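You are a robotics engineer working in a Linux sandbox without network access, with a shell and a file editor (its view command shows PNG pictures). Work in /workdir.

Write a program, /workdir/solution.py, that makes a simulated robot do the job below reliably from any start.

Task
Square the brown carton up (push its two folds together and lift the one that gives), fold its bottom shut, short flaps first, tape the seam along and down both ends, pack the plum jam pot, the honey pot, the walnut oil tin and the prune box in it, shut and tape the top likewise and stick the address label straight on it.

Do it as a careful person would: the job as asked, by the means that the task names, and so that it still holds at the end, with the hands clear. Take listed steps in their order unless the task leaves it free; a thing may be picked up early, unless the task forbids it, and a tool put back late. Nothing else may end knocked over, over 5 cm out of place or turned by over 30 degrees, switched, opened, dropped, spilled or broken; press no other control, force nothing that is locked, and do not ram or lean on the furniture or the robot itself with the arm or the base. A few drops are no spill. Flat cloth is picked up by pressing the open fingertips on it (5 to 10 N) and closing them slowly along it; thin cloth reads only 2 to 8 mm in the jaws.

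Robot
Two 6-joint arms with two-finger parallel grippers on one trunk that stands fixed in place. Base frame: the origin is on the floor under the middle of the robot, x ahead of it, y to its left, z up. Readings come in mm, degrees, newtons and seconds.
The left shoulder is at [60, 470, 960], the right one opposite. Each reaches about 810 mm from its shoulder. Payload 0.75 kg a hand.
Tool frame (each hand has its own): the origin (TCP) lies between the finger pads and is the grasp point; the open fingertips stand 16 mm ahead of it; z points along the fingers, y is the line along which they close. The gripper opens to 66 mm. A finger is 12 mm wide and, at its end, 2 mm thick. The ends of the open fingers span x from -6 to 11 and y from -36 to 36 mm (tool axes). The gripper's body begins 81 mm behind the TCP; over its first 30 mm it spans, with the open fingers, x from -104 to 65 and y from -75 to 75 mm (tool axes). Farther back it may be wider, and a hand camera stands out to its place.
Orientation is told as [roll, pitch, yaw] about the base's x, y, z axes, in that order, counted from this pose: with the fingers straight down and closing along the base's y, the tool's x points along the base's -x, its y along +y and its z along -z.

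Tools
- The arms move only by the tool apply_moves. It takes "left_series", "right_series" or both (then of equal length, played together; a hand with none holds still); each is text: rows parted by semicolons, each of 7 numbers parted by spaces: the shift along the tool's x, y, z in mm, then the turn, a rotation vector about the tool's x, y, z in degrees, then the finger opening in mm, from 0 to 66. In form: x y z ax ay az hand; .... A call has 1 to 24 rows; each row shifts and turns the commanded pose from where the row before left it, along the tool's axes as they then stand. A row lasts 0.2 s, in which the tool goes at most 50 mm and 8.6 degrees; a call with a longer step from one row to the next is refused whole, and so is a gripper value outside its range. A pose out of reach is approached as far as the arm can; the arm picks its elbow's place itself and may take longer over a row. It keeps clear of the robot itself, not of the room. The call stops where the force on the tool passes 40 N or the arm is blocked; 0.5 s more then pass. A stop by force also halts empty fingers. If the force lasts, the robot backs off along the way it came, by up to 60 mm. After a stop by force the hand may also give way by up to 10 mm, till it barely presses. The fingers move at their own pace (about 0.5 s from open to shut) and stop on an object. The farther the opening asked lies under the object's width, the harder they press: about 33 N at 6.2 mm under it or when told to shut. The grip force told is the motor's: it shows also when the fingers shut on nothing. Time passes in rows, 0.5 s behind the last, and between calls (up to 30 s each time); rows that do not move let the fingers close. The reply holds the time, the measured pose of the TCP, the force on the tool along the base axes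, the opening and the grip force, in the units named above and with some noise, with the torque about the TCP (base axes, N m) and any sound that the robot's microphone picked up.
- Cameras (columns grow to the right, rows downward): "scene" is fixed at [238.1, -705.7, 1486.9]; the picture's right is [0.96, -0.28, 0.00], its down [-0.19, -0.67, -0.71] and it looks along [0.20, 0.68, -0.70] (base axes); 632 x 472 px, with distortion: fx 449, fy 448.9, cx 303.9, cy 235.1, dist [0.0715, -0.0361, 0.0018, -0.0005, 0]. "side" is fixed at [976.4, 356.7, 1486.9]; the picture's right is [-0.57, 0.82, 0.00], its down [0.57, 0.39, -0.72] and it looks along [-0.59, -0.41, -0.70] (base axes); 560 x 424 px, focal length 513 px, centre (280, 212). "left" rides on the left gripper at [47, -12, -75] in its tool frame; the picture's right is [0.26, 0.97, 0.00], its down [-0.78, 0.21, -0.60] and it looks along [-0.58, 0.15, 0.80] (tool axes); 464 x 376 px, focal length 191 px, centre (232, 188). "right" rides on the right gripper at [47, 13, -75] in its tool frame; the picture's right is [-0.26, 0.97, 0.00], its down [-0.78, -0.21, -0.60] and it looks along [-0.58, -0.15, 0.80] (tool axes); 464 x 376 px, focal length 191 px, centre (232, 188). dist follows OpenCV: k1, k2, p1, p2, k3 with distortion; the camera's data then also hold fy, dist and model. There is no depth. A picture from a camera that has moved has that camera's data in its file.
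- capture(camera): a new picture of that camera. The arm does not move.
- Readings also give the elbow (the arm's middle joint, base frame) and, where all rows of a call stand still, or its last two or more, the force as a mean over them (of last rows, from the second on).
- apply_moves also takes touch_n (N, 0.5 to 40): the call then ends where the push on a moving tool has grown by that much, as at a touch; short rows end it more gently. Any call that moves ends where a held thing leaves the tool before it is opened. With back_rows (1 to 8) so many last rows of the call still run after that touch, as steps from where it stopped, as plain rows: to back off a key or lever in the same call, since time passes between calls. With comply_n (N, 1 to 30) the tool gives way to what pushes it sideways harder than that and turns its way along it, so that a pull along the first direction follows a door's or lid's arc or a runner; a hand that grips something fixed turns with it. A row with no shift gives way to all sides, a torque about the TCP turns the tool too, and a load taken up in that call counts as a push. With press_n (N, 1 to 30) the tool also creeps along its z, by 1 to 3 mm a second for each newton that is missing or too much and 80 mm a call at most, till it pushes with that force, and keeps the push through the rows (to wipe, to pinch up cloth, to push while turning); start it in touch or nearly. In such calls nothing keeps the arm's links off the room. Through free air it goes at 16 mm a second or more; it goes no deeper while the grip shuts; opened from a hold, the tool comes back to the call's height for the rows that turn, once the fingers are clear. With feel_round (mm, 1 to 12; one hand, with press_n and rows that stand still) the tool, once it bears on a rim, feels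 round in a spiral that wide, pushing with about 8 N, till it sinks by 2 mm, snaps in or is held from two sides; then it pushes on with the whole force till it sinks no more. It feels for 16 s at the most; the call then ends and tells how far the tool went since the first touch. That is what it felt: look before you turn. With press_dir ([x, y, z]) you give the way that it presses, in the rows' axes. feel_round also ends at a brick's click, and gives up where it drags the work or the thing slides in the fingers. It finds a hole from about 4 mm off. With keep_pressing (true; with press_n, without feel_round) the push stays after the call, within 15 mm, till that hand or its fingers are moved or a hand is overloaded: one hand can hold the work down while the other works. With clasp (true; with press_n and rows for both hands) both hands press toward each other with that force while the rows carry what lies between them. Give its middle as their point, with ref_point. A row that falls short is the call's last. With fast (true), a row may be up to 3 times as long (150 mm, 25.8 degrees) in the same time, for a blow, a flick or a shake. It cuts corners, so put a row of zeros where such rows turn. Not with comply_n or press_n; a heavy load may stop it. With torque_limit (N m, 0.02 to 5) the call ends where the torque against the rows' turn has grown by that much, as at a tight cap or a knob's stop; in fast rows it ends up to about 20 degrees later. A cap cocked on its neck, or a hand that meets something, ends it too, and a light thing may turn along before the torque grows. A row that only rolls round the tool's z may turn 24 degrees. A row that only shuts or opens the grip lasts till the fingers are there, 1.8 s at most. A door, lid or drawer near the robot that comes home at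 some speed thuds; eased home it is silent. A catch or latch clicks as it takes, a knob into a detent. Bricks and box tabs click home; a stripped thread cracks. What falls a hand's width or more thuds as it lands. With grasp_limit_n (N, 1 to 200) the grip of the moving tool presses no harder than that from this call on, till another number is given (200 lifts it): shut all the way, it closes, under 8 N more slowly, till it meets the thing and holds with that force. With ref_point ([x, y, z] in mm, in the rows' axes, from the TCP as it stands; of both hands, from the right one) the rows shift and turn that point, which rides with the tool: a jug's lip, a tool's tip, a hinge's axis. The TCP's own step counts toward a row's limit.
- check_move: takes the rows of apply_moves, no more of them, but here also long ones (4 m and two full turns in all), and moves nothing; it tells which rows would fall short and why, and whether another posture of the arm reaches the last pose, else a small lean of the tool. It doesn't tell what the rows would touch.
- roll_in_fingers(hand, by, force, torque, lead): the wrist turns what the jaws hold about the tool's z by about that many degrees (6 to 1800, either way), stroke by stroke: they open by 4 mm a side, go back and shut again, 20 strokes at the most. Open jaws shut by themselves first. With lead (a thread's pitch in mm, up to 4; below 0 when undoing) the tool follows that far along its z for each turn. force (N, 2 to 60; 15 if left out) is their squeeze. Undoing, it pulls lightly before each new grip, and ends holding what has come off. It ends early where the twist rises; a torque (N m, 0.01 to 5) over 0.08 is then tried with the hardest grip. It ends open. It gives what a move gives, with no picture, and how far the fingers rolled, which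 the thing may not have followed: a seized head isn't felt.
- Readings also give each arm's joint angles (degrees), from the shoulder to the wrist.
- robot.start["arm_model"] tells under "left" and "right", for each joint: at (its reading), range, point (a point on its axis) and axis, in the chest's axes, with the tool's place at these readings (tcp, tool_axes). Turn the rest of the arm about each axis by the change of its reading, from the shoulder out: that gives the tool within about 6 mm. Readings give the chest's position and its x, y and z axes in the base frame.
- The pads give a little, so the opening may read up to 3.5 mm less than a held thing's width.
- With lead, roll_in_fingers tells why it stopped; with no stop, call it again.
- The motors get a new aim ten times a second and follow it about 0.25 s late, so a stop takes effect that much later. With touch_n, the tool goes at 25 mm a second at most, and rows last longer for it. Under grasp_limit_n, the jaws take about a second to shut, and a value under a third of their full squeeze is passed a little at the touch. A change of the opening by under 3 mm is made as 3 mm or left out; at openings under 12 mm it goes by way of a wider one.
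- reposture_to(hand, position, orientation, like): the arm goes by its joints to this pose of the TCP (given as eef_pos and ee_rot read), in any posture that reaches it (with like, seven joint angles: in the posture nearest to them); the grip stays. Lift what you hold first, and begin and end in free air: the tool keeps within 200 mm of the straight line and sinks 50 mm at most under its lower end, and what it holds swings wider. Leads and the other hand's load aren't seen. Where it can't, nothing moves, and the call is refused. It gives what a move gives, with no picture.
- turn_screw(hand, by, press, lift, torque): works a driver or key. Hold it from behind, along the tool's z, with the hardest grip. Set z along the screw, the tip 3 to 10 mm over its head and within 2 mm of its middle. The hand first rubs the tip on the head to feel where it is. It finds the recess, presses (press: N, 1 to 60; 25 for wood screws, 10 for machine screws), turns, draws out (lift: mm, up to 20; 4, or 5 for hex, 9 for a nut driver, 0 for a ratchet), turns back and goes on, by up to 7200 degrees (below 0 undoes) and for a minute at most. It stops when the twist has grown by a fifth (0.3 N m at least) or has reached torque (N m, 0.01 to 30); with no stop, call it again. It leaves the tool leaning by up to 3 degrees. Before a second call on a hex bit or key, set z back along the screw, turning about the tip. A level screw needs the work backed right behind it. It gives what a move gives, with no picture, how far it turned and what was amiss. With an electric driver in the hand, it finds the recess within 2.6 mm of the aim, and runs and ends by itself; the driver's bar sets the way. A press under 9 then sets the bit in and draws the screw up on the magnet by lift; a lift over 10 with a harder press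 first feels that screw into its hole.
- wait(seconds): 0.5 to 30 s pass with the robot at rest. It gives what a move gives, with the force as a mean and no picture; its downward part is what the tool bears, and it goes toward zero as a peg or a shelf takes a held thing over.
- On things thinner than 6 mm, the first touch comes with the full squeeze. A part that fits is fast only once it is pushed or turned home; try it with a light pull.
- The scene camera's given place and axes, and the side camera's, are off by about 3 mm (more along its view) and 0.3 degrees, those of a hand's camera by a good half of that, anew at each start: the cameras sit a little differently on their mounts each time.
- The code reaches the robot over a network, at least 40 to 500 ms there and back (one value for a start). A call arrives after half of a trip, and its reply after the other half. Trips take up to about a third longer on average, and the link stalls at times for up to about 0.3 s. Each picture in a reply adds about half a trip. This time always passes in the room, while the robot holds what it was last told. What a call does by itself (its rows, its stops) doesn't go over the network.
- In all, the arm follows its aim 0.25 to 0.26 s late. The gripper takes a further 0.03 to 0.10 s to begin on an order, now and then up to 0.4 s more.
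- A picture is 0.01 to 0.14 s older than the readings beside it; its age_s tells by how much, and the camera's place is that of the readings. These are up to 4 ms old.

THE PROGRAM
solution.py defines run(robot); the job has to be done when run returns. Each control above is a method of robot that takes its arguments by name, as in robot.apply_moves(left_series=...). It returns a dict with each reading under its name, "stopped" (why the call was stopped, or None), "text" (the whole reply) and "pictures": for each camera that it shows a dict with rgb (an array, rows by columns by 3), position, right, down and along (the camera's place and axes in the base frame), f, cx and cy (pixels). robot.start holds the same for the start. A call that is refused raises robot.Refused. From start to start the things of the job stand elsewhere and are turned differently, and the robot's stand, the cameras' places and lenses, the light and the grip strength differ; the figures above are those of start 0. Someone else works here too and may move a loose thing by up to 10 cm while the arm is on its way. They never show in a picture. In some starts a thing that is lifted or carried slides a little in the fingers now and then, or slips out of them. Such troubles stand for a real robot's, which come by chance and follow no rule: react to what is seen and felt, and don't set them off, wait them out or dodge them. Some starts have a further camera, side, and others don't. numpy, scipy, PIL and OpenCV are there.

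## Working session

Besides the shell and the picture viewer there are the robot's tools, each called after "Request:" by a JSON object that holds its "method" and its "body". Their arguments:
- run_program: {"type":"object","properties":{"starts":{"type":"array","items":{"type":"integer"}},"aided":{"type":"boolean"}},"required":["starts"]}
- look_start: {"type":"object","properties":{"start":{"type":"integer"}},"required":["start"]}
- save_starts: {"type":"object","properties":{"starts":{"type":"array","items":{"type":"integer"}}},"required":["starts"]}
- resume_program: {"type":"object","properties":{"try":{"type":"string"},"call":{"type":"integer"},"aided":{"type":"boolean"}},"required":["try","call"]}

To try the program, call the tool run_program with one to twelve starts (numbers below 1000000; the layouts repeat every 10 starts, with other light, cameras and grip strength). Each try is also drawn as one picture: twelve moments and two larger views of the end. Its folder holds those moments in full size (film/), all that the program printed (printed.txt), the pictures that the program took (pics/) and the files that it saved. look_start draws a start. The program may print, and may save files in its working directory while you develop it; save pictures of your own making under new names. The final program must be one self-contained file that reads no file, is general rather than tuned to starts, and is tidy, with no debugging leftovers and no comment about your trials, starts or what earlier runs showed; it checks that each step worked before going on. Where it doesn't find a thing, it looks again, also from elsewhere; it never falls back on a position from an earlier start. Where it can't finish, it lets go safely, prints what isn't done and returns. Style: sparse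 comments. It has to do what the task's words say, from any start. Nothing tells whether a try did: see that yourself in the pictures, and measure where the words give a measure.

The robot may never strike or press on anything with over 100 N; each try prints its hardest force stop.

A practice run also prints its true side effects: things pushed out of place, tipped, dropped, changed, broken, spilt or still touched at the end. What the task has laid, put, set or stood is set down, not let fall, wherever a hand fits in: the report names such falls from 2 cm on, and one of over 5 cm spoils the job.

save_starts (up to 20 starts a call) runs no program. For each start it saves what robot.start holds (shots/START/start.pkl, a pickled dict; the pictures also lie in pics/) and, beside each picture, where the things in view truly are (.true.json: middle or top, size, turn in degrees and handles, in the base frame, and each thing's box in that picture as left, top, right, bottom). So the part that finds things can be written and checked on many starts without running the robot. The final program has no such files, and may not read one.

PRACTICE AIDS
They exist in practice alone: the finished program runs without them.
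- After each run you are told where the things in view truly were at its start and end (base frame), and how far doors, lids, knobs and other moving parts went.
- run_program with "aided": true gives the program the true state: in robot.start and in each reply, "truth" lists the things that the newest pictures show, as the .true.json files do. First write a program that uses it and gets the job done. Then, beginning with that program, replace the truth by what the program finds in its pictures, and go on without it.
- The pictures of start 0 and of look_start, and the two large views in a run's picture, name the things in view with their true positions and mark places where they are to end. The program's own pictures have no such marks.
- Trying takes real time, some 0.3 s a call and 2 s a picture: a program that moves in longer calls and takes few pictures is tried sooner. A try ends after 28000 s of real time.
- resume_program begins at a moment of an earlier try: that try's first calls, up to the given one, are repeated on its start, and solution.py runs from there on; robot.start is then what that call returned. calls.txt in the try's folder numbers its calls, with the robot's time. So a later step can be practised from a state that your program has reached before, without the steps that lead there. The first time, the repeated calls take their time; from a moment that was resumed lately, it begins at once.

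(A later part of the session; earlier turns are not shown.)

```bash
cd /workdir; cat src/b_arm.py src/e_travel.py
```

```text
JOINTS = [0, 1, 3, 4, 5, 6]
TIP = vec(2.5, 0, 16)
OPEN = 66.0
STIFFNESS = vec(1.1, 4.6, 4.3, 0.8, 1.5, 0.15)  # N m per degree


def block(*spans, step=20):
    """Points spread through a box."""
    ticks = [np.linspace(low, high, int(np.ceil(abs(high - low) / step)) + 1) for low, high in spans]
    return np.stack(np.meshgrid(*ticks, indexing='ij'), -1).reshape(-1, 3)


PALM = [block((-25, 25), (-75, 75), (-105, -80), step=26), block((-40, 22), (-22, 22), (-200, -100), step=33),
        block((-106, -55), (-30, 30), (-140, -95), step=30), block((38, 64), (-24, 24), (-96, -70), step=26)]
FINGER = np.vstack([block((-5 - 25 * k, 9 + 21 * k), (5 * k, 2 + 24 * k), (z, z), step=30)
                    for z in np.arange(16, -66, -10) for k in [min(1, (16 - z) / 60)]])


def dense(poses, speed=20.0, turn=6.0):
    """The poses with more between them."""
    filled = [poses[0]]
    for start, goal in zip(poses, poses[1:]):
        steps = int((np.array(start.gap(goal)) / (speed, turn)).max()) + 1
        filled += [start.toward(goal, k / steps) for k in range(1, steps + 1)]
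    return filled


def fingers(grip):
    return [(FINGER + Y * grip / 2) * vec(1, side, 1) for side in (1, -1)]


def hand_points(grip):
    return np.vstack(PALM + fingers(grip))


class Arm:
    """Kinematics and state of one arm. Poses are true ones unless they are called nominal."""

    def __init__(self, name, model, chest):
        self.name = name
        points, joint_axes = np.array(model['point'])[JOINTS], np.array(model['axis'])[JOINTS]
        self.range = np.array(model['range'])[JOINTS]
        self.sign = np.sign(joint_axes[0, 2])
        self.shoulder = points[1] + chest
        at = np.array(model['at'])[JOINTS]
        self.upper = (rot_z(self.sign * at[0]) @ rot_y(at[1])).T @ (points[2] - points[1]) * vec(1, 0, 1)
        self.fore = norm(points[4] - points[2])
        self.hand = norm(model['tcp'] - points[4])
        self.offsets, self.base, self.mount = np.zeros(6), Pose(), Pose()
        self.grip, self.adrift = OPEN, False
        self.unload()

    def unload(self):
        self.push_at, self.load = TIP, np.zeros((0, 3))

    def links(self, q):
        """Nominal elbow, wrist and tool pose."""
        swing = rot_z(self.sign * q[0])
        forearm = swing @ rot_y(q[1] + q[2])
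        elbow = self.shoulder + swing @ rot_y(q[1]) @ self.upper
        wrist = elbow + self.fore * forearm[:, 2]
        R = forearm @ rot_z(self.sign * q[3]) @ rot_y(q[4]) @ rot_z(self.sign * q[5])
        return elbow, wrist, Pose(wrist + self.hand * R[:, 2], R)

    def nominal(self, q):
        return self.links(q)[2]

    def pose_at(self, q):
        return self.base @ self.nominal(q + self.offsets)

    def shell(self, q, grip):
        """Balls that stand for the hand and the arm's links: centres and radii."""
        elbow, wrist, tool = self.links(q + self.offsets)
        hand = tool @ np.vstack([hand_points(grip), self.load])
        links = np.vstack([np.linspace(self.shoulder, elbow, 8), np.linspace(elbow, wrist, 10)])
        return self.base @ np.vstack([hand, links]), np.r_[np.zeros(len(hand)), np.full(len(links), 40.0)]

    def bodies(self, hand_only=False):
        """Convex parts of the arm as it stands."""
        parts = [self.pose @ part for part in fingers(self.width)]
        if hand_only:
            return parts
        joints = self.base @ np.array([self.shoulder, *self.links(self.q + self.offsets)[:2]])
        ball = 38 * unit(block((-1, 1), (-1, 1), (-1, 1), step=0.7))
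        return parts + [self.pose @ part for part in PALM] + [np.vstack([a + ball, b + ball]) for a, b in zip(joints, joints[1:])]

    def nominal_solutions(self, pose):
        w = pose.p - self.hand * pose.R[:, 2] - self.shoulder
        upper, reach = norm(self.upper), norm(w)
        cosine = (reach ** 2 - upper ** 2 - self.fore ** 2) / (2 * upper * self.fore)
        if abs(cosine) > 1:
            return []
        bend, crook = np.degrees(np.arccos(cosine)), atand(self.upper[0], self.upper[2])
        swing = atand(w[1], w[0])
        q1 = atand(norm(w[:2]), w[2]) - atand(self.fore * sind(bend), upper + self.fore * cosine) - crook
        M = (rot_z(swing) @ rot_y(q1 + bend + crook)).T @ pose.R
        a, b, c = atand(M[1, 2], M[0, 2]), atand(norm(M[:2, 2]), M[2, 2]), atand(M[2, 1], -M[2, 0])
        s = self.sign
        return [vec(s * swing, q1, bend + crook, s * wrap(a + flip), -b if flip else b, s * wrap(c + flip))
                for flip in (0, 180)]

    def margin(self, q):
        """Degrees to the nearest joint limit or to the stretched elbow."""
        return min((q - self.range[:, 0]).min(), (self.range[:, 1] - q).min(), q[2] - 15)

    def solutions(self, pose):
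        found = [wrap(q - self.offsets) for q in self.nominal_solutions(self.base.inv @ pose)]
        return [q for q in found if self.margin(q) > 1]

    def joints_for(self, pose, near):
        return min(self.solutions(pose), key=lambda q: norm(q - near), default=None)

    def track(self, poses, q):
        """Joints along closely spaced poses, or None where the arm cannot follow them."""
        path = []
        for pose in poses:
            following = self.joints_for(pose, q)
            if following is None or np.abs(following - q).max() > 50:
                return None
            q = following
            path.append(q)
        return path

    def can_follow(self, route):
        poses = dense(route)
        return any(self.track(poses, q) for q in self.solutions(poses[0]))

    def within_reach(self, pose, reach, axis, about):
        """The pose turned about an axis by as much as it takes to bring the wrist this near the shoulder."""
        turned = [pose.turned(angle * axis, about) for angle in range(0, 45, 2)]
        return next((each for each in turned if norm(each.ahead(-self.hand).p - self.shoulder) < reach), turned[-1])

    def read(self, reply):
        get = lambda key: reply[f'{self.name}_{key}']
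        R = Rotation.from_euler('xyz', get('ee_rot'), degrees=True).as_matrix() @ DOWN
        self.reading = Pose(get('eef_pos'), R)
        self.q = np.array(get('joint angles'))[JOINTS]
        self.pose = self.pose_at(self.q)
        self.force = np.array(reply.get(f'{self.name}_mean force', get('contact_force')))
        self.width = get('grip_width')

    def forget_aim(self, sent=None):
        self.aim_q, self.sent = self.q.copy(), sent or self.reading
        self.push, self.lag, self.slip = np.zeros(3), np.zeros(3), np.zeros(6)

    @property
    def aim(self):
        return self.pose_at(self.aim_q)

    def strain(self, q, push):
        """How far the soft joints must be aimed beyond q for the hand to push with this force."""
        if not push.any():
            return 0
        point = self.pose_at(q) @ self.push_at
        return vec(*[(self.pose_at(q + 0.1 * step) @ self.push_at - point) @ push for step in np.eye(6)]) / 1.745 / STIFFNESS

    def sag(self, q):
        """How far weight and friction leave the joints from their aim."""
        elbow, wrist, tool = self.links(q)
        outward = heading(self.sign * q[0])
        load = (0.55 * (elbow - self.shoulder) + 0.35 * (wrist - elbow) + 0.3 * (tool.p - wrist)) @ outward / 300
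        friction = vec(0, 0.2 + 0.85 * abs(load), 0.42, 0.2, 0.2, 0.15)
        return vec(0, 1.7 * load - 0.45, 0.25, 0, 0, 0) - friction * self.slip

    def stairs(self, path):
        """The path with shoulder and elbow moving in turn where their friction would add up."""
        steps, last = [], self.aim_q
        for goal, *rest in path:
            change = goal - last
            if change[1] * change[2] < 0 and min(last[2], goal[2]) < 62:
                parts = int(abs(change[2]) / 2) + 1
                ease = np.sign(change) * vec(0, 0.15, 0.15, 0, 0, 0)
                first, second = np.eye(6)[[1, 2] if change[1] < 0 else [2, 1]]
                for q in np.linspace(last, goal, parts + 1)[1:]:
                    steps += [(q - second * (change / parts + ease), *rest)] * 2 + [(q - first * ease, *rest)] * 2
            else:
                steps.append((goal, *rest))
            last = goal
        return steps

    def commands(self, steps):
        """Nominal poses and grips to command for these steps, after the present one."""
        commands, self.lag = [(self.sent, self.grip)], np.zeros(3)
        for q, self.grip, self.push in steps:
            self.slip = np.clip(self.slip + np.clip((q - self.aim_q) / 0.15, -1, 1), -1, 1)
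            self.aim_q = q
            commands.append((self.nominal(q + self.strain(q, self.push) - self.sag(q)), self.grip))
        return commands

    def row(self, pose, grip):
        step = self.sent.inv @ pose
        six = np.round(np.r_[step.p, to_rotvec(step.R)], 3)
        self.sent = self.sent @ Pose.small(six)
        return ' '.join(f'{value:.3f}' for value in (*six, grip)), self.sent


class Body:
    """Both arms, with the motions that the job is made of."""

    def __init__(self, robot):
        self.robot = robot
        start = robot.start
        chest = np.round(start['chest position'])
        self.arms = [Arm(name, start['arm_model'][name], chest) for name in ('left', 'right')]
        self.left, self.right = self.arms
        for arm in self.arms:
            arm.read(start)
            arm.forget_aim()

    def call(self, control, **arguments):
        try:
            reply = getattr(self.robot, control)(**arguments)
        except self.robot.Refused as refusal:
            raise Failure(f'{control} was refused: {refusal}')
        if 'left_eef_pos' in reply:
            for arm in self.arms:
                arm.read(reply)
        return reply

    def play(self, paths, **options):
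        """Runs paths {arm: [(joints, grip, push), ...]} of equal length. Returns False if something is in the way.

        Friction in a stretched arm can pass for a force, so a stopped path is taken up again while it makes headway."""
        held = {arm: [(arm.aim_q, arm.grip, arm.push)] for arm in self.arms if arm not in paths}
        for attempt in range(5):
            halt = self.send({arm: arm.stairs(path) if attempt and held else path for arm, path in paths.items()}, **options)
            if not halt:
                return True
            if held:
                self.send(held)
            done = min(np.argmin([norm(q - arm.q) for q, _, _ in path]) for arm, path in paths.items())
            if attempt and not done or 'left the tool' in halt:
                break
            paths = {arm: path[done:] for arm, path in paths.items()}
        return False

    def send(self, paths, **options):
        """Turns paths into rows and runs them. Returns why they ended early, if they did."""
        commands = {arm: arm.commands(path) for arm, path in paths.items()}
        rows = {arm: [] for arm in paths}
        for legs in zip(*[zip(own, own[1:]) for own in commands.values()]):
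            parts = int((np.array([start.gap(goal) for (start, _), (goal, _) in legs]) / (48, 8.3)).max()) + 1
            for arm, ((start, _), (goal, grip)) in zip(paths, legs):
                rows[arm] += [arm.row(start.toward(goal, k / parts), grip) for k in range(1, parts + 1)]
        for first in range(0, max(map(len, rows.values())), 24):
            series = {f'{arm.name}_series': '; '.join(text for text, _ in own[first:first + 24]) for arm, own in rows.items()}
            reply = self.call('apply_moves', **series, **options)
            if reply['stopped']:
                for arm in self.arms:
                    arm.forget_aim()
                return reply['stopped']
            short = re.search(r'(\w+) hand out of reach.*?row (\d+)(?:.*?short by (\d+))?', reply['text'])
            if short:
                for arm, own in rows.items():
                    far = arm.name == short[1] and int(short[3] or 99) > 9
                    arm.forget_aim(arm.nominal(arm.q - arm.sag(arm.q)) if far else own[first + int(short[2]) - 1][1])
                    arm.adrift = True
                return 'out of reach'
        return None

    def follow(self, routes, speed=30.0, turn=6.0, rest=0, **options):
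        """Straight moves of all arms in step through waypoints: poses, (pose, grip) or (pose, grip, push)."""
        routes = {arm: route if isinstance(route, list) else [route] for arm, route in routes.items()}
        paths = {arm: [(arm.aim_q, arm.grip, arm.push)] for arm in routes}
        for waypoints in zip(*routes.values()):
            legs, steps = {}, 1
            for arm, waypoint in zip(routes, waypoints):
                q, *held = paths[arm][-1]
                goal, *given = waypoint if isinstance(waypoint, tuple) else (waypoint,)
                grip, push = given + held[len(given):]
                legs[arm] = arm.pose_at(q), goal, grip, push
                distance, angle = arm.pose_at(q).gap(goal)
                steps = max(steps, int(np.ceil(max(distance / speed, angle / turn, norm(push - held[1]) / 2.5) - 1e-3)))
            shares = np.arange(1, steps + 1) / steps
            for arm, (start, goal, grip, push) in legs.items():
                q, _, pushed = paths[arm][-1]
                path = arm.track([start.toward(goal, share) for share in shares], q)
                if path is None:
                    raise Failure(f'the {arm.name} hand cannot reach {np.round(goal.p)}')
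                paths[arm] += [(q, grip, pushed + share * (push - pushed)) for q, share in zip(path, shares)]
        return self.play({arm: path[1:] + path[-1:] * rest for arm, path in paths.items()}, **options)

    def move(self, arm, route, **options):
        return self.follow({arm: route}, **options)

    def set_grip(self, arm, width, **options):
        return self.play({arm: [(arm.aim_q, width, arm.push)]}, **options)

    def press(self, pushes, **options):
        return self.follow({arm: (arm.aim, arm.grip, vec(*push)) for arm, push in pushes.items()}, **options)

    def lead(self, routes, limit=14.0, speed=8.0, free=None, **options):
        """Follows waypoints one call each, aiming ahead by as much as the hands have lagged.

        The first hand's lag along `free` is left alone."""
        routes = {arm: route if isinstance(route, list) else [route] for arm, route in routes.items()}
        for waypoints in zip(*routes.values()):
            goals = {arm: each if isinstance(each, tuple) else (each,) for arm, each in zip(routes, waypoints)}
            lags = {arm: arm.lag for arm in routes}
            if not self.follow({arm: (goal + arm.lag, *rest) for arm, (goal, *rest) in goals.items()}, speed=speed, **options):
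                return False
            for arm, (goal, *_) in goals.items():
                error = goal.p - arm.pose.p
                if free is not None and arm is next(iter(goals)):
                    error -= free * (error @ free)
                lag = lags[arm] + 0.7 * error
                arm.lag = lag * min(1, limit / max(norm(lag), 1e-6))
        return True

    def settle(self, goals, tolerance=1.5, tries=4, **options):
        """Goes to the goals and takes up what the soft joints leave."""
        for _ in range(tries):
            if not self.lead(goals, rest=1, **options):
                return False
            if all(norm(goal.p - arm.pose.p) < tolerance for arm, goal in goals.items()):
                break
        return True

    def back_off(self, arm):
        """Takes a hand up and off what it touches, by the first way that the arm can follow."""
        for back, up in ((50, 70), (20, 70), (60, 30), (0, 50), (50, 0)):
            route = [arm.aim + min(up, 25) * Z, arm.aim.ahead(-back) + up * Z]
            if arm.track(dense([arm.aim, *route]), arm.aim_q):
                return self.move(arm, [(route[0], arm.grip, 0 * Z), route[1]], speed=15)
        return self.press({arm: 0 * Z})

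    def swing(self, arm, goal):
        """Moves by the joints. Rows cannot take the wrist through its straight posture."""
        start = arm.aim_q
        if start[4] * goal[4] < 0:
            before, after = (start + (goal - start) * np.clip((bend * np.sign(goal[4]) - start[4]) / (goal[4] - start[4]), 0, 1)
                             for bend in (-12, 12))
            if not (self.swing(arm, before) and self.reposture(arm, after)):
                return False
        steps = int(np.ceil(np.abs((goal - arm.aim_q) / (4, 4, 4, 6, 6, 7)).max() - 0.01))
        return self.play({arm: [(q, arm.grip, arm.push) for q in np.linspace(arm.aim_q, goal, steps + 1)[1:]]})

    def reposture(self, arm, q):
        """Unlike rows, this sets the command outright, so it also mends one that has got out of step."""
        goal = arm.nominal(q)
        angles = Rotation.from_matrix(goal.R @ DOWN).as_euler('xyz', degrees=True)
        reply = self.call('reposture_to', hand=arm.name, position=goal.p.tolist(), orientation=angles.tolist(),
                          like=np.insert(q, 2, 0).tolist())
        arm.aim_q, arm.sent, arm.adrift = q, goal, False
        if reply['stopped']:
            arm.forget_aim()
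        return not reply['stopped']
FURNITURE = [(Pose((800, 0, TABLE - 30)), vec(510, 1000, 30)),  # the table
             (Pose((-100, 0, 813)), vec(280, 700, 30)),  # the robot's platform
             (Pose((640, -170, TABLE), rot_y(20)) @ Pose((100, 0, 200)), vec(100, 240, 220))]  # the back of the bench


def distance(points, boxes):
    """How far each point is from the nearest box."""
    return np.min([norm(np.maximum(np.abs(frame.inv @ points) - half, 0)) for frame, half in boxes], axis=0)


class Traveller(Body):
    """Finds free ways for the arms among the known things."""

    def __init__(self, robot):
        super().__init__(robot)
        self.things = {}

    def clearance(self, arm, joints):
        """Distance from the arm, at each of these postures, to the things and to the other arm."""
        other = self.right if arm is self.left else self.left
        centres, radii = other.shell(other.aim_q, other.grip)
        shells = [arm.shell(q, arm.grip) for q in joints]
        points, own = np.array([shell[0] for shell in shells]), shells[0][1]
        gaps = np.array([(cdist(each, centres) - radii).min(1) for each in points])
        return (np.minimum(gaps, distance(points, FURNITURE + self.boxes)) - own).min(1)

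    @property
    def boxes(self):
        return sum(self.things.values(), [])

    def room(self, arm, pose, lift=0):
        """Distance from the things to the hand, at this pose and as it rises from there."""
        points = pose @ np.vstack([hand_points(arm.grip), arm.load])
        return distance(points + np.linspace(0 * Z, lift * Z, lift // 15 + 1)[:, None], self.boxes).min()

    def roomy(self, arm, poses, enough, lift=0, elbow=46):
        """Those of the poses within easy reach that leave the hand enough room, or else the most."""
        poses = [pose for pose in poses if any(q[2] > elbow and arm.margin(q) > 4 for q in arm.solutions(pose))]
        require(poses, f'the {arm.name} hand cannot reach so far')
        rooms = [min(enough, self.room(arm, pose, lift)) for pose in poses]
        return [pose for pose, room in zip(poses, rooms) if room > max(rooms) - 1.5]

    def find_way(self, arm, goal, room):
        """Corners of a short way by the joints that keeps this much room, or less only near its ends."""
        ends, random = np.array([arm.aim_q, goal]), np.random.default_rng(0)
        tight = self.clearance(arm, ends)

        def free(joints):
            wanted = np.minimum(room, (tight + cdist(joints[:, :3], ends[:, :3])).min(1) - 2)
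            return self.clearance(arm, joints) >= wanted

        def passable(a, b):
            joints = np.linspace(a, b, int(np.abs((b - a) / (1.5, 1.5, 2, 5, 5, 10)).max()) + 2)
            return all(free(joints[k::4]).all() for k in (2, 0, 1, 3) if k < len(joints))

        if passable(*ends):
            return [goal]
        retreats = [arm.joints_for(arm.pose_at(q).ahead(-back) + up * Z, q)
                    for q in ends for back, up in ((50, 0), (0, 60), (50, 100), (120, 0), (0, 180))]
        strewn = ends[0] + random.random((150, 1)) * (goal - ends[0]) + vec(0, -20, 0, 0, 0, 0) + random.normal(size=(150, 6)) * 22
        strewn[:, 4] = np.sign(goal[4]) * np.maximum(np.abs(strewn[:, 4]), 12)
        corners = np.array([q for q in [*retreats, *strewn] if q is not None and arm.margin(q) > 3 and q[2] > 52])
        corners = np.vstack([ends, corners[free(corners)]])
        weighted = corners * (1, 1, 0.7, 0.4, 0.4, 0.2)
        costs, checked = cdist(weighted, weighted) ** 1.2 + 25, set()
        for _ in range(250):
            before = dijkstra(costs, indices=1, return_predecessors=True)[1]
            if before[0] < 0:
                break
            way = [0]
            while way[-1] != 1:
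                way.append(before[way[-1]])
            for leg in zip(way, way[1:]):
                if leg not in checked and not passable(*corners[list(leg)]):
                    costs[leg] = costs[leg[::-1]] = 0
                    break
                checked.add(leg)
            else:
                return list(corners[way[1:]])
        return None

    def travel(self, arm, *routes, wrist=0):
        """Goes to the start of whichever route of poses suits the arm best, and returns that route."""
        options = []
        for route in routes:
            poses = dense(route if isinstance(route, list) else [route])
            for q in arm.solutions(poses[0]):
                path = arm.track(poses, q)
                if path and wrist * q[4] >= 0:
                    ease = min(20, min(map(arm.margin, path))) + min(20, min(abs(each[4]) for each in path))
                    options.append((ease - norm(q - arm.aim_q) / 60 - 3 * (q[4] * arm.aim_q[4] < 0), q, route))
        for room, (_, q, route) in itertools.product((40, 22), sorted(options, key=lambda option: -option[0])):
            way = self.find_way(arm, q, room)
            if way:
                if not all(self.swing(arm, corner) for corner in way):
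                    raise Failure(f'the {arm.name} arm was stopped on its way')
                if arm.adrift:
                    with contextlib.suppress(Failure):
                        self.reposture(arm, q)
                return route
        raise Failure(f'the {arm.name} arm finds no way to {np.round(poses[0].p)}')

    def approach(self, arm, grip, *routes):
        """Travels with the fingers set to this opening."""
        if grip < arm.grip:
            self.set_grip(arm, grip)
        arm.grip = grip
        return self.travel(arm, *routes)
```

```bash
cd /workdir; cat src/f_sight.py src/d_carton.py src/d_things.py
```

```text
SURVEY = vec((-5, 1, 118, 41, 67, -44), (21, 16, 85, 27, 51, -130), (53, -12, 132, -68, 45, -104), (61, 18, 88, -47, 52, -53),
             (64, 36, 69, -53, 76, -74), (68, 9, 95, -41, 70, -13), (49, 37, 63, 6, 95, -2), (35, 31, 63, 11, 50, 81),
             (44, 36, 69, 35, 32, 118), (30, 35, 63, -9, 85, 78))


class Sight(Traveller):
    """Keeps track of where things are."""

    def view(self, camera, whole=False):
        arm = {each.name: each for each in self.arms}.get(camera)
        view = View(self.call('capture', camera=camera)['pictures'][camera], arm)
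        if not arm:
            view.pose = self.fixed[camera] @ view.told
        loads = [each.pose @ each.load for each in self.arms if len(each.load)]
        view.blot_out([] if whole else [part for each in self.arms for part in each.bodies(each is arm)] + loads)
        return view

    def views(self, *arms):
        return [self.view(camera) for camera in [*self.fixed, *(arm.name for arm in arms)]]

    def peer(self, arm, target, distance=250, attempt=0):
        """A picture of the target from above, with the target clear of the fingers."""
        toward = atand(*(target - arm.shoulder)[1::-1])
        poses = []
        for side, slope in itertools.product(np.roll((0, 50, -50), -attempt)[:2], (72, 58)):
            sight = heading(toward + side, -slope)
            for roll in range(0, 360, 45):
                camera = Pose(target - distance * sight, axes(sight, x=heading(roll)) @ rot_x(-24))
                if not attempt or norm(camera.p - arm.pose @ arm.camera.p) > 70:
                    poses.append(camera @ arm.camera.inv)
        near = lambda pose: min((norm(q - arm.aim_q) for q in arm.solutions(pose) if q[2] > 55 and q[4] * arm.aim_q[4] > 0), default=999)
        self.travel(arm, *sorted(self.roomy(arm, poses, 50), key=near)[:4])
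        self.call('wait', seconds=0.5)
        return self.view(arm.name)

    def calibrate(self):
        """Shows the bench to both hands' cameras from many sides and corrects the arms' readings by what they see."""
        views = []
        require(self.swing(self.right, SURVEY[0]), 'the right arm is blocked')
        for arm in self.arms:
            for q in SURVEY:
                require(self.swing(arm, q), f'the {arm.name} arm is blocked')
                self.call('wait', seconds=0.5)
                views.append(self.view(arm.name))
            arm.camera = views[-1].on_tool
            self.swing(arm, SURVEY[0] if arm is self.left else SURVEY[2])
        require(Calibration(self.arms, views).solve() > 0.25, 'the arms cannot be calibrated')
        return views

    def level(self, views, places, rises):
        """Shifts the arms so that things which stand on the table lie at its height."""
        terms = np.c_[np.ones(len(places)), (np.array(places)[:, :2] - (470, 0)) * np.radians(1)]
        rise, along_x, along_y = np.linalg.solve(terms.T @ terms + np.diag([0.05, 50, 50]), terms.T @ rises)
        shift = Pose(-rise * Z).turned(vec(-along_y, along_x, 0), vec(470, 0, TABLE))
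        for arm in self.arms:
            arm.base = shift @ arm.base
            arm.pose = arm.pose_at(arm.q)
        for view in views:
            view.locate()

    def align(self, camera):
        """Corrects the aim of a fixed camera by the things that the hands have found."""
        view = self.view(camera)
        parts = [self.kinds[name].at(pose) for name, pose in self.places.items()] + [(self.carton.edges(self.carton), self.carton.boxes())]
        edges, boxes = np.vstack([part[0] for part in parts]), sum((part[1] for part in parts), [])
        middle = vec(470, 0, TABLE)
        frame = Pose(middle, axes(middle - view.pose.p, x=X))
        swivel = lambda values: Pose().turned(frame.R @ vec(-values[1], values[0], 0) * 57.3 / norm(middle - view.pose.p), view.pose.p)
        moved = lambda values: swivel(values) @ frame @ Pose(values[3] * Z, rot_z(values[2])) @ frame.inv
        shape = lambda values: (placed(moved(values), edges), [(moved(values) @ pose, half) for pose, half in boxes])
        match = Match([view], shape, (7, 7, 0.3, 5)).fit()
        if match.quality > 0.4 and match.support > 20:
            self.fixed[camera] = moved(match.values).inv
        else:
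            del self.fixed[camera]
        return match

    def survey(self):
        self.fixed = {camera: Pose() for camera in self.robot.start['pictures'] if camera not in ('left', 'right')}
        self.places, self.kinds, self.contents, self.carton = {}, dict(THINGS), [], flat_carton(450, 20)
        views = self.calibrate()
        found = {name: thing.find(views, rise=3) for name, thing in THINGS.items()}
        found = {name: match.pose for name, match in found.items() if match}
        require(found, 'nothing of the job is to be seen')
        self.level(views, [pose.p for pose in found.values()], [pose.p[2] - THINGS[name].rest.p[2] for name, pose in found.items()])
        for name, pose in found.items():
            self.note(name, THINGS[name].refine(views, self.note(name, pose)).pose)
        if not self.accept(self.search_carton(views[::2], self.carton)):
            self.look_again(self.carton)
        for name in THINGS:
            if name not in found:
                self.find(name)
        for camera in list(self.fixed):
            self.align(camera)

    def note(self, name, pose):
        thing = self.kinds[name]
        pose = self.places[name] = Pose((*pose.p[:2], thing.rest.p[2] + FLOOR * self.carton.contains(pose)), pose.R)
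        self.things[name] = [(pose @ frame, half) for frame, half in thing.bulk]
        return pose

    def spot(self, name, views):
        """Finds a thing in these pictures: where it was last seen, or else anywhere on its part of the bench."""
        thing, cover = self.kinds[name], self.things['carton']
        match = name in self.places and thing.refine(views, self.places[name], cover=cover)
        if not (match and match.good):
            match = thing.find(views, cover=cover)
        return match and self.note(name, match.pose)

    def find_good(self, name):
        """It takes pictures from three sides to tell how one of the goods lies."""
        last = [self.places[name].p[:2]] if name in self.places else []
        for target in [*last, (430, 290), self.carton.pose.p[:2], (550, 130)]:
            views = [self.peer(self.left, vec(*target, TABLE + 40), 260, attempt) for attempt in range(3)]
            match = identify(GOODS[name], views, self.things['carton'])
            if match:
                self.kinds[name] = match.thing
                return self.note(name, match.pose)
        raise Failure(f'the {name} is not to be found')

    def find(self, name):
        """Goes to look for a thing, from several sides if need be."""
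        if name in GOODS:
            return self.find_good(name)
        thing = THINGS[name]
        arm = self.right if name == 'label' else self.left
        middle = vec(*np.mean(thing.region, 1), TABLE)
        for attempt in range(5):
            target = self.places[name] @ thing.patch if name in self.places and attempt < 3 else middle
            pose = self.spot(name, [self.peer(arm, target, 230 + 25 * attempt, attempt)])
            if pose:
                return pose
        raise Failure(f'the {name} is not to be found')

    def close_in(self, arm, name, routes, **options):
        """Goes to the start of one of routes(place) and looks whether the thing is still there. Returns that route."""
        place = self.places[name]
        for _ in range(4):
            self.things.pop(name, None)
            choices = routes(place)
            self.note(name, place)
            route = self.travel(arm, *choices, **options)
            self.call('wait', seconds=0.5)
            seen = self.spot(name, [self.view(arm.name)])
            if seen and norm(seen.p - place.p) < 10 and place.gap(seen)[1] < 8:
                del self.things[name]
                return [seen @ place.inv @ pose for pose in route]
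            place = seen or self.find(name)
        raise Failure(f'the {name} does not stay in sight')

    def leeway(self, guess):
        """How far place, turn, shear and folds may be from the guess."""
        folds = [0.05 if abs(wrap(fold, 90)) < 0.5 else 10 if fold != self.carton.folds[flap] else 3 for flap, fold in guess.folds.items()]
        return [9, 9, 5, 0.05 if guess.shear < 5 else 8 if guess.shear != self.carton.shear else 1.5] + folds

    def assume(self, carton):
        self.carton = carton
        self.things['carton'] = carton.boxes() + [(carton.pose @ frame, half) for frame, half in self.contents]

    def accept(self, match, enough=0.45):
        good = match.quality > enough and match.support > 15
        if good:
            self.assume(match.carton)
        return good

    def search_carton(self, views, guess):
        starts = itertools.product(range(-105, 106, 42), range(-105, 106, 42), (-12, 12))
        return carton_match(views, guess, self.leeway(guess), starts)

    def look(self, guess=None):
        """Finds the carton, near where it is thought to be. If it is not seen, the guess stands."""
        guess, self.pictures = guess or self.carton, self.views(*self.arms)
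        near = carton_match(self.pictures, guess, self.leeway(guess))
        if self.accept(near):
            return True
        wide = self.search_carton(self.pictures, guess)
        self.assume(guess)
        stayed = norm(near.carton.pose.p - guess.pose.p) < 12 and near.quality > wide.quality - 0.04
        return self.accept(near, 0.33) if stayed else self.accept(wide, 0.42)

    def review(self, *flaps):
        """Corrects the folds of these flaps where the last pictures clearly show other ones."""
        for flap in flaps:
            own, best = (flap_match(self.pictures, self.carton, flap, folds) for folds in ([self.carton.folds[flap]], range(-60, 91, 15)))
            if best.score > max(own.score, 0) + 3:
                self.assume(self.carton.but(folds={flap: best.values[0]}))

    def look_again(self, *guesses):
        """Looks for the carton, in any of these states, from other sides."""
        for attempt in range(3):
            self.pictures = [self.peer(self.left, self.carton.pose.p + 40 * Z, 280, attempt), *self.views(self.right)]
            if self.accept(max((self.search_carton(self.pictures, guess) for guess in guesses), key=lambda match: match.quality)):
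                return
        raise Failure('the carton is not to be seen')

    def come_to(self, plan):
        """Takes the hands to plan(), {arm: (grip, route)}, and does so anew if the carton turns out to be elsewhere."""
        for attempt in range(3):
            before = self.carton.pose
            for arm, (grip, route) in plan().items():
                self.approach(arm, grip, route)
            if not self.look() and not attempt:
                self.look_again(self.carton)
            elif before.gap(self.carton.pose)[0] < 15:
                return
TABLE = 740.0
LENGTH, WIDTH, HEIGHT, FLAP, CARD = 220.0, 150.0, 101.0, 76.0, 3.5
FLOOR = 2 * CARD
LONG, SHORT = ('front', 'back'), ('left', 'right')
TOP, BOTTOM = 1, -1


def panel_edges(width):
    """A wall's creases at its top, its bottom and one side, and a flap's free edges."""
    flat = lambda half, low, high: outline(vec((half, 0, low), (half, 0, high), (-half, 0, high), (-half, 0, low)) - CARD / 2 * Y, 25)
    wall, flap = flat(width / 2 + CARD, -HEIGHT / 2 - 1, HEIGHT / 2 + 1), flat(width / 2 - 3, 0, FLAP)
    return [wall[wall[:, 2] @ inward > 0.5] for inward in (-Z, Z, -X)], flap[flap[:, 2, 2] < 0.5]


PANEL_EDGES = [panel_edges(WIDTH), panel_edges(LENGTH)]


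class Carton:
    """The carton: z points to its top, x along the seam to its left wall, y to its back wall."""

    def __init__(self, pose, shear=90.0, folds=None, taped=()):
        self.pose, self.shear, self.taped = pose, shear, taped
        self.folds = {(side, end): 0.0 for side in LONG + SHORT for end in (TOP, BOTTOM)} | (folds or {})

    def but(self, pose=None, shear=None, folds=None, taped=()):
        return Carton(pose or self.pose, shear or self.shear, self.folds | (folds or {}), self.taped + taped)

    def wall(self, side):
        """Frame in the middle of a wall: y points inward."""
        slant = WIDTH / 2 * heading(180 - self.shear)
        middle, turn = {'front': (-slant, 0), 'back': (slant, 180), 'left': (LENGTH / 2 * X, 180 - self.shear),
                        'right': (-LENGTH / 2 * X, -self.shear)}[side]
        return self.pose @ Pose(middle, rot_z(turn)) @ Pose(-CARD / 2 * Y)

    def hinge(self, side, end):
        """Frame in the middle of a crease: y points inward, z along the unfolded flap."""
        return self.wall(side) @ Pose(end * (HEIGHT / 2 - CARD * (side in SHORT)) * Z, rot_y(90 - 90 * end))

    def flap(self, side, end, fold=None):
        return self.hinge(side, end) @ Pose(R=rot_x(-(self.folds[side, end] if fold is None else fold)))

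    def panels(self):
        """Frame, half width and the span along z of every wall and flap."""
        for side in LONG + SHORT:
            half = (LENGTH if side in LONG else WIDTH) / 2
            yield self.wall(side), half, -HEIGHT / 2, HEIGHT / 2
            for end in (TOP, BOTTOM):
                yield self.flap(side, end), half - 3, 0, FLAP

    def points(self, step=300):
        return np.vstack([frame @ block((-half, half), (0, 0), (low, high), step=step) for frame, half, low, high in self.panels()])

    def boxes(self):
        return [(frame @ Pose((low + high) / 2 * Z), vec(half, CARD / 2, (high - low) / 2)) for frame, half, low, high in self.panels()]

    def edges(self, like):
        """The outer edges, without those of taped flaps and the creases that lie flat in the carton `like`."""
        pieces = []
        for side in LONG + SHORT:
            wall, flap = PANEL_EDGES[side in LONG]
            bent = [abs(like.folds[side, TOP]) > 18, abs(like.folds[side, BOTTOM]) > 18, like.shear > 18 or side in SHORT]
            pieces += [placed(self.wall(side), edges) for edges, shown in zip(wall, bent) if shown]
            pieces += [placed(self.flap(side, end), flap) for end in (TOP, BOTTOM) if end not in self.taped]
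        return np.vstack(pieces)

    def contains(self, pose):
        return self.pose.R[2, 2] > 0.9 and (np.abs((self.pose.inv @ pose.p)[:2]) < (LENGTH / 2, WIDTH / 2)).all()

    def resting(self, gap=0.0):
        """The same carton with its lowest point that far over the table."""
        return self.but(self.pose + (TABLE + gap - self.points()[:, 2].min()) * Z)

    def grasp(self, side, end, along, radius, roll=1, lean=0.0):
        """Tool pose that takes a flap from its free edge."""
        return self.flap(side, end) @ Pose.placing(TIP, vec(along, 0, radius), rot_y(lean) @ axes(-Z, x=roll * X))


GUN = np.vstack([block((-12, 170), (0, 30), (-29, 29), step=25), block((174, 294), (23, 43), (-20, 20), step=25)]
                + [vec(103, 60, side) + 50 * heading(angle) for angle in range(0, 360, 30) for side in (-25, 25)])
LABEL = vec(114, 76)
class Thing:
    """A rigid thing: its edges, the boxes that hide them, its bulk, and the coloured patch on top by which it is found."""

    def __init__(self, edges, boxes, bulk, colour, patch, size, region, rest, turns, border='any'):
        self.edges, self.boxes, self.bulk, self.colour, self.patch, self.size = edges, boxes, bulk, colour, patch, size
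        self.region, self.rest, self.turns, self.border = region, rest, turns, border

    def at(self, pose):
        return placed(pose, self.edges), [(pose @ frame, half) for frame, half in self.boxes]

    def tint(self, views, pose):
        """How well the patch has its colour, in the picture that shows that best."""
        points = pose @ (self.patch + block(*[(-0.3 * self.size, 0.3 * self.size)] * 2, (0, 0), step=3))[None]
        seen = [each[each[..., 3] > 250] for view in views for each in [view.sample(view.image, points)]]
        return max(COLOURS[self.colour](*tones(each)).sum() / max(len(each), 0.15 * points.shape[1]) for each in seen)

    def refine(self, views, pose, turns=(0,), rise=0.3, cover=()):
        moved = lambda values: pose.turned(values[2] * Z, pose @ self.patch) + vec(*values[:2], values[3])

        def shape(values):
            edges, boxes = self.at(moved(values))
            return edges, [*boxes, *cover]

        spread = (6, 6, 8 if len(self.turns) > 1 else 0.1, rise)
        match = Match(views, shape, spread, self.border).fit([(0, 0, turn) for turn in turns])
        match.pose, match.thing = moved(match.values), self
        match.good = match.quality > 0.55 and match.doubt[:2].max() < 1.4 and self.tint(views, match.pose) > 0.3
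        return match

    def find(self, views, rise=0.3, cover=()):
        """The match at the first patch of the right colour that has the thing's shape."""
        for spot in spots(views, self.colour, (self.rest @ self.patch)[2], self.region, self.size):
            match = self.refine(views, Pose.placing(self.patch, spot, self.rest.R), self.turns, rise, cover)
            if match.good:
                return match
        return None


class Block(Thing):
    """A thing to be packed, in one of the ways in which it can lie. The fingers close along its y."""

    def __init__(self, colour, *extent):
        length, self.width, height = extent
        self.grip_height = height - 6
        edges, boxes = cuboid(vec(length - 1, self.width - 1, height), height / 2 * Z)
        super().__init__(edges, boxes, boxes, colour, height * Z, min(length, self.width), ((280, 680), (-120, 500)),
                         Pose(TABLE * Z), range(0, 180, 20))


class Pot(Block):
    def __init__(self, colour):
        super().__init__(colour, 52, 52, 62)
        self.edges, self.boxes = np.vstack([circle(25, self.patch - Z, 16), circle(18.7, self.patch, 12)]), []
        self.size, self.turns = 37, [0]


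class LyingPot(Block):
    """Its lid points along x."""

    def __init__(self, colour):
        super().__init__(colour, 62, 52, 52)
        self.grip_height, self.patch, self.size, self.turns = 32, vec(8, 0, 50), 26, range(0, 360, 20)
        axis = Pose(26 * Z, rot_y(90))
        self.edges = placed(axis, np.vstack([circle(radius, along * Z, 16) for along, radius in ((31, 25), (21, 25), (31, 18.7))]))
        self.boxes = [(axis @ Pose(R=rot_z(turn)), vec(23, 10, 31)) for turn in range(0, 180, 45)]


def tape_gun():
    """Its origin is the middle of the roller; x points to the handle, y to the roll, z down when it lies."""
    hub = vec(104.5, 58.7, -25.5)
    handle, boxes = cuboid(vec(131, 15.5, 28.5), vec(228, 32.6, 0))
    far_rim = circle(54, hub + 49.7 * Z, 36)
    edges = np.vstack([circle(37.5, hub, 36), circle(54, hub, 36), far_rim[far_rim[:, 0, 0] > 130], circle(12.3, hub * Z, 8), handle])
    roll = [(Pose(hub * (1, 1, 0), rot_z(turn)), vec(47, 25, 24)) for turn in (0, 60, 120)]
    return Thing(edges, boxes + roll, [(Pose((140, 50, 0)), vec(154, 63, 29))], 'red', hub, 70,
                 ((540, 840), (60, 320)), Pose((0, 0, TABLE + 29), axes(-Z, x=Y)), range(-45, 46, 15))


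GOODS = {'plum jam pot': [Pot('plum'), LyingPot('plum')], 'honey pot': [Pot('honey'), LyingPot('honey')],
         'walnut oil tin': [Block('green', *extent) for extent in ((70, 40, 60), (70, 60, 40), (60, 40, 70))],
         'prune box': [Block('blue', *extent) for extent in ((85, 45, 40), (85, 40, 45), (45, 40, 85))]}
THINGS = {name: lies[0] for name, lies in GOODS.items()} | {
    'tape gun': tape_gun(),
    'label': Thing(rectangle(*LABEL, step=12), [], [(Pose((15, 0, -37)), vec(72, 60, 38))], 'white', 18 * X, 76,
                   ((290, 640), (-500, -220)), Pose((TABLE + 75) * Z), range(-45, 46, 15), 'white')}


def identify(lies, views, cover):
    """The match of whichever way of lying fits these pictures best."""
    best = lambda matches: max((match for match in matches if match and match.good), key=lambda match: match.score, default=None)
    rough = best(lie.find(views, 4, cover) for lie in lies)
    return rough and best(lie.refine(views, rough.pose, lie.turns, 4, cover) for lie in lies)


def carton_match(views, guess, spread, starts=None):
    """Fits the carton's place, turn, shear and folds."""
    lowest = lambda carton: min(carton.wall(side).p[2] for side in LONG)

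    def changed(values):
        x, y, yaw, shear = values[:4]
        folds = {flap: fold + change for (flap, fold), change in zip(guess.folds.items(), values[4:])}
        carton = guess.but(Pose(guess.pose.p, rot_z(yaw) @ guess.pose.R), guess.shear + shear, folds)
        return carton.but(carton.pose + vec(x, y, lowest(guess) - lowest(carton)))

    def shape(values):
        carton = changed(values)
        return carton.edges(guess), carton.boxes()

    match = Match(views, shape, spread, 'card').fit(starts)
    match.carton = changed(match.values)
    return match


def flap_match(views, carton, flap, folds):
    """Fits the fold of one flap, starting from each of these angles."""
    def shape(values):
        folded = carton.but(folds={flap: values[0]})
        return placed(folded.flap(*flap), PANEL_EDGES[flap[0] in LONG][1]), folded.boxes()

    return Match(views, shape, [7], 'card').fit([[fold] for fold in folds])


def flat_carton(x, y):
    carton = Carton(Pose(R=axes(X, x=Y)), 2)
    return carton.but(carton.pose + vec(x, y, TABLE + 2) - carton.wall('front').p)
```

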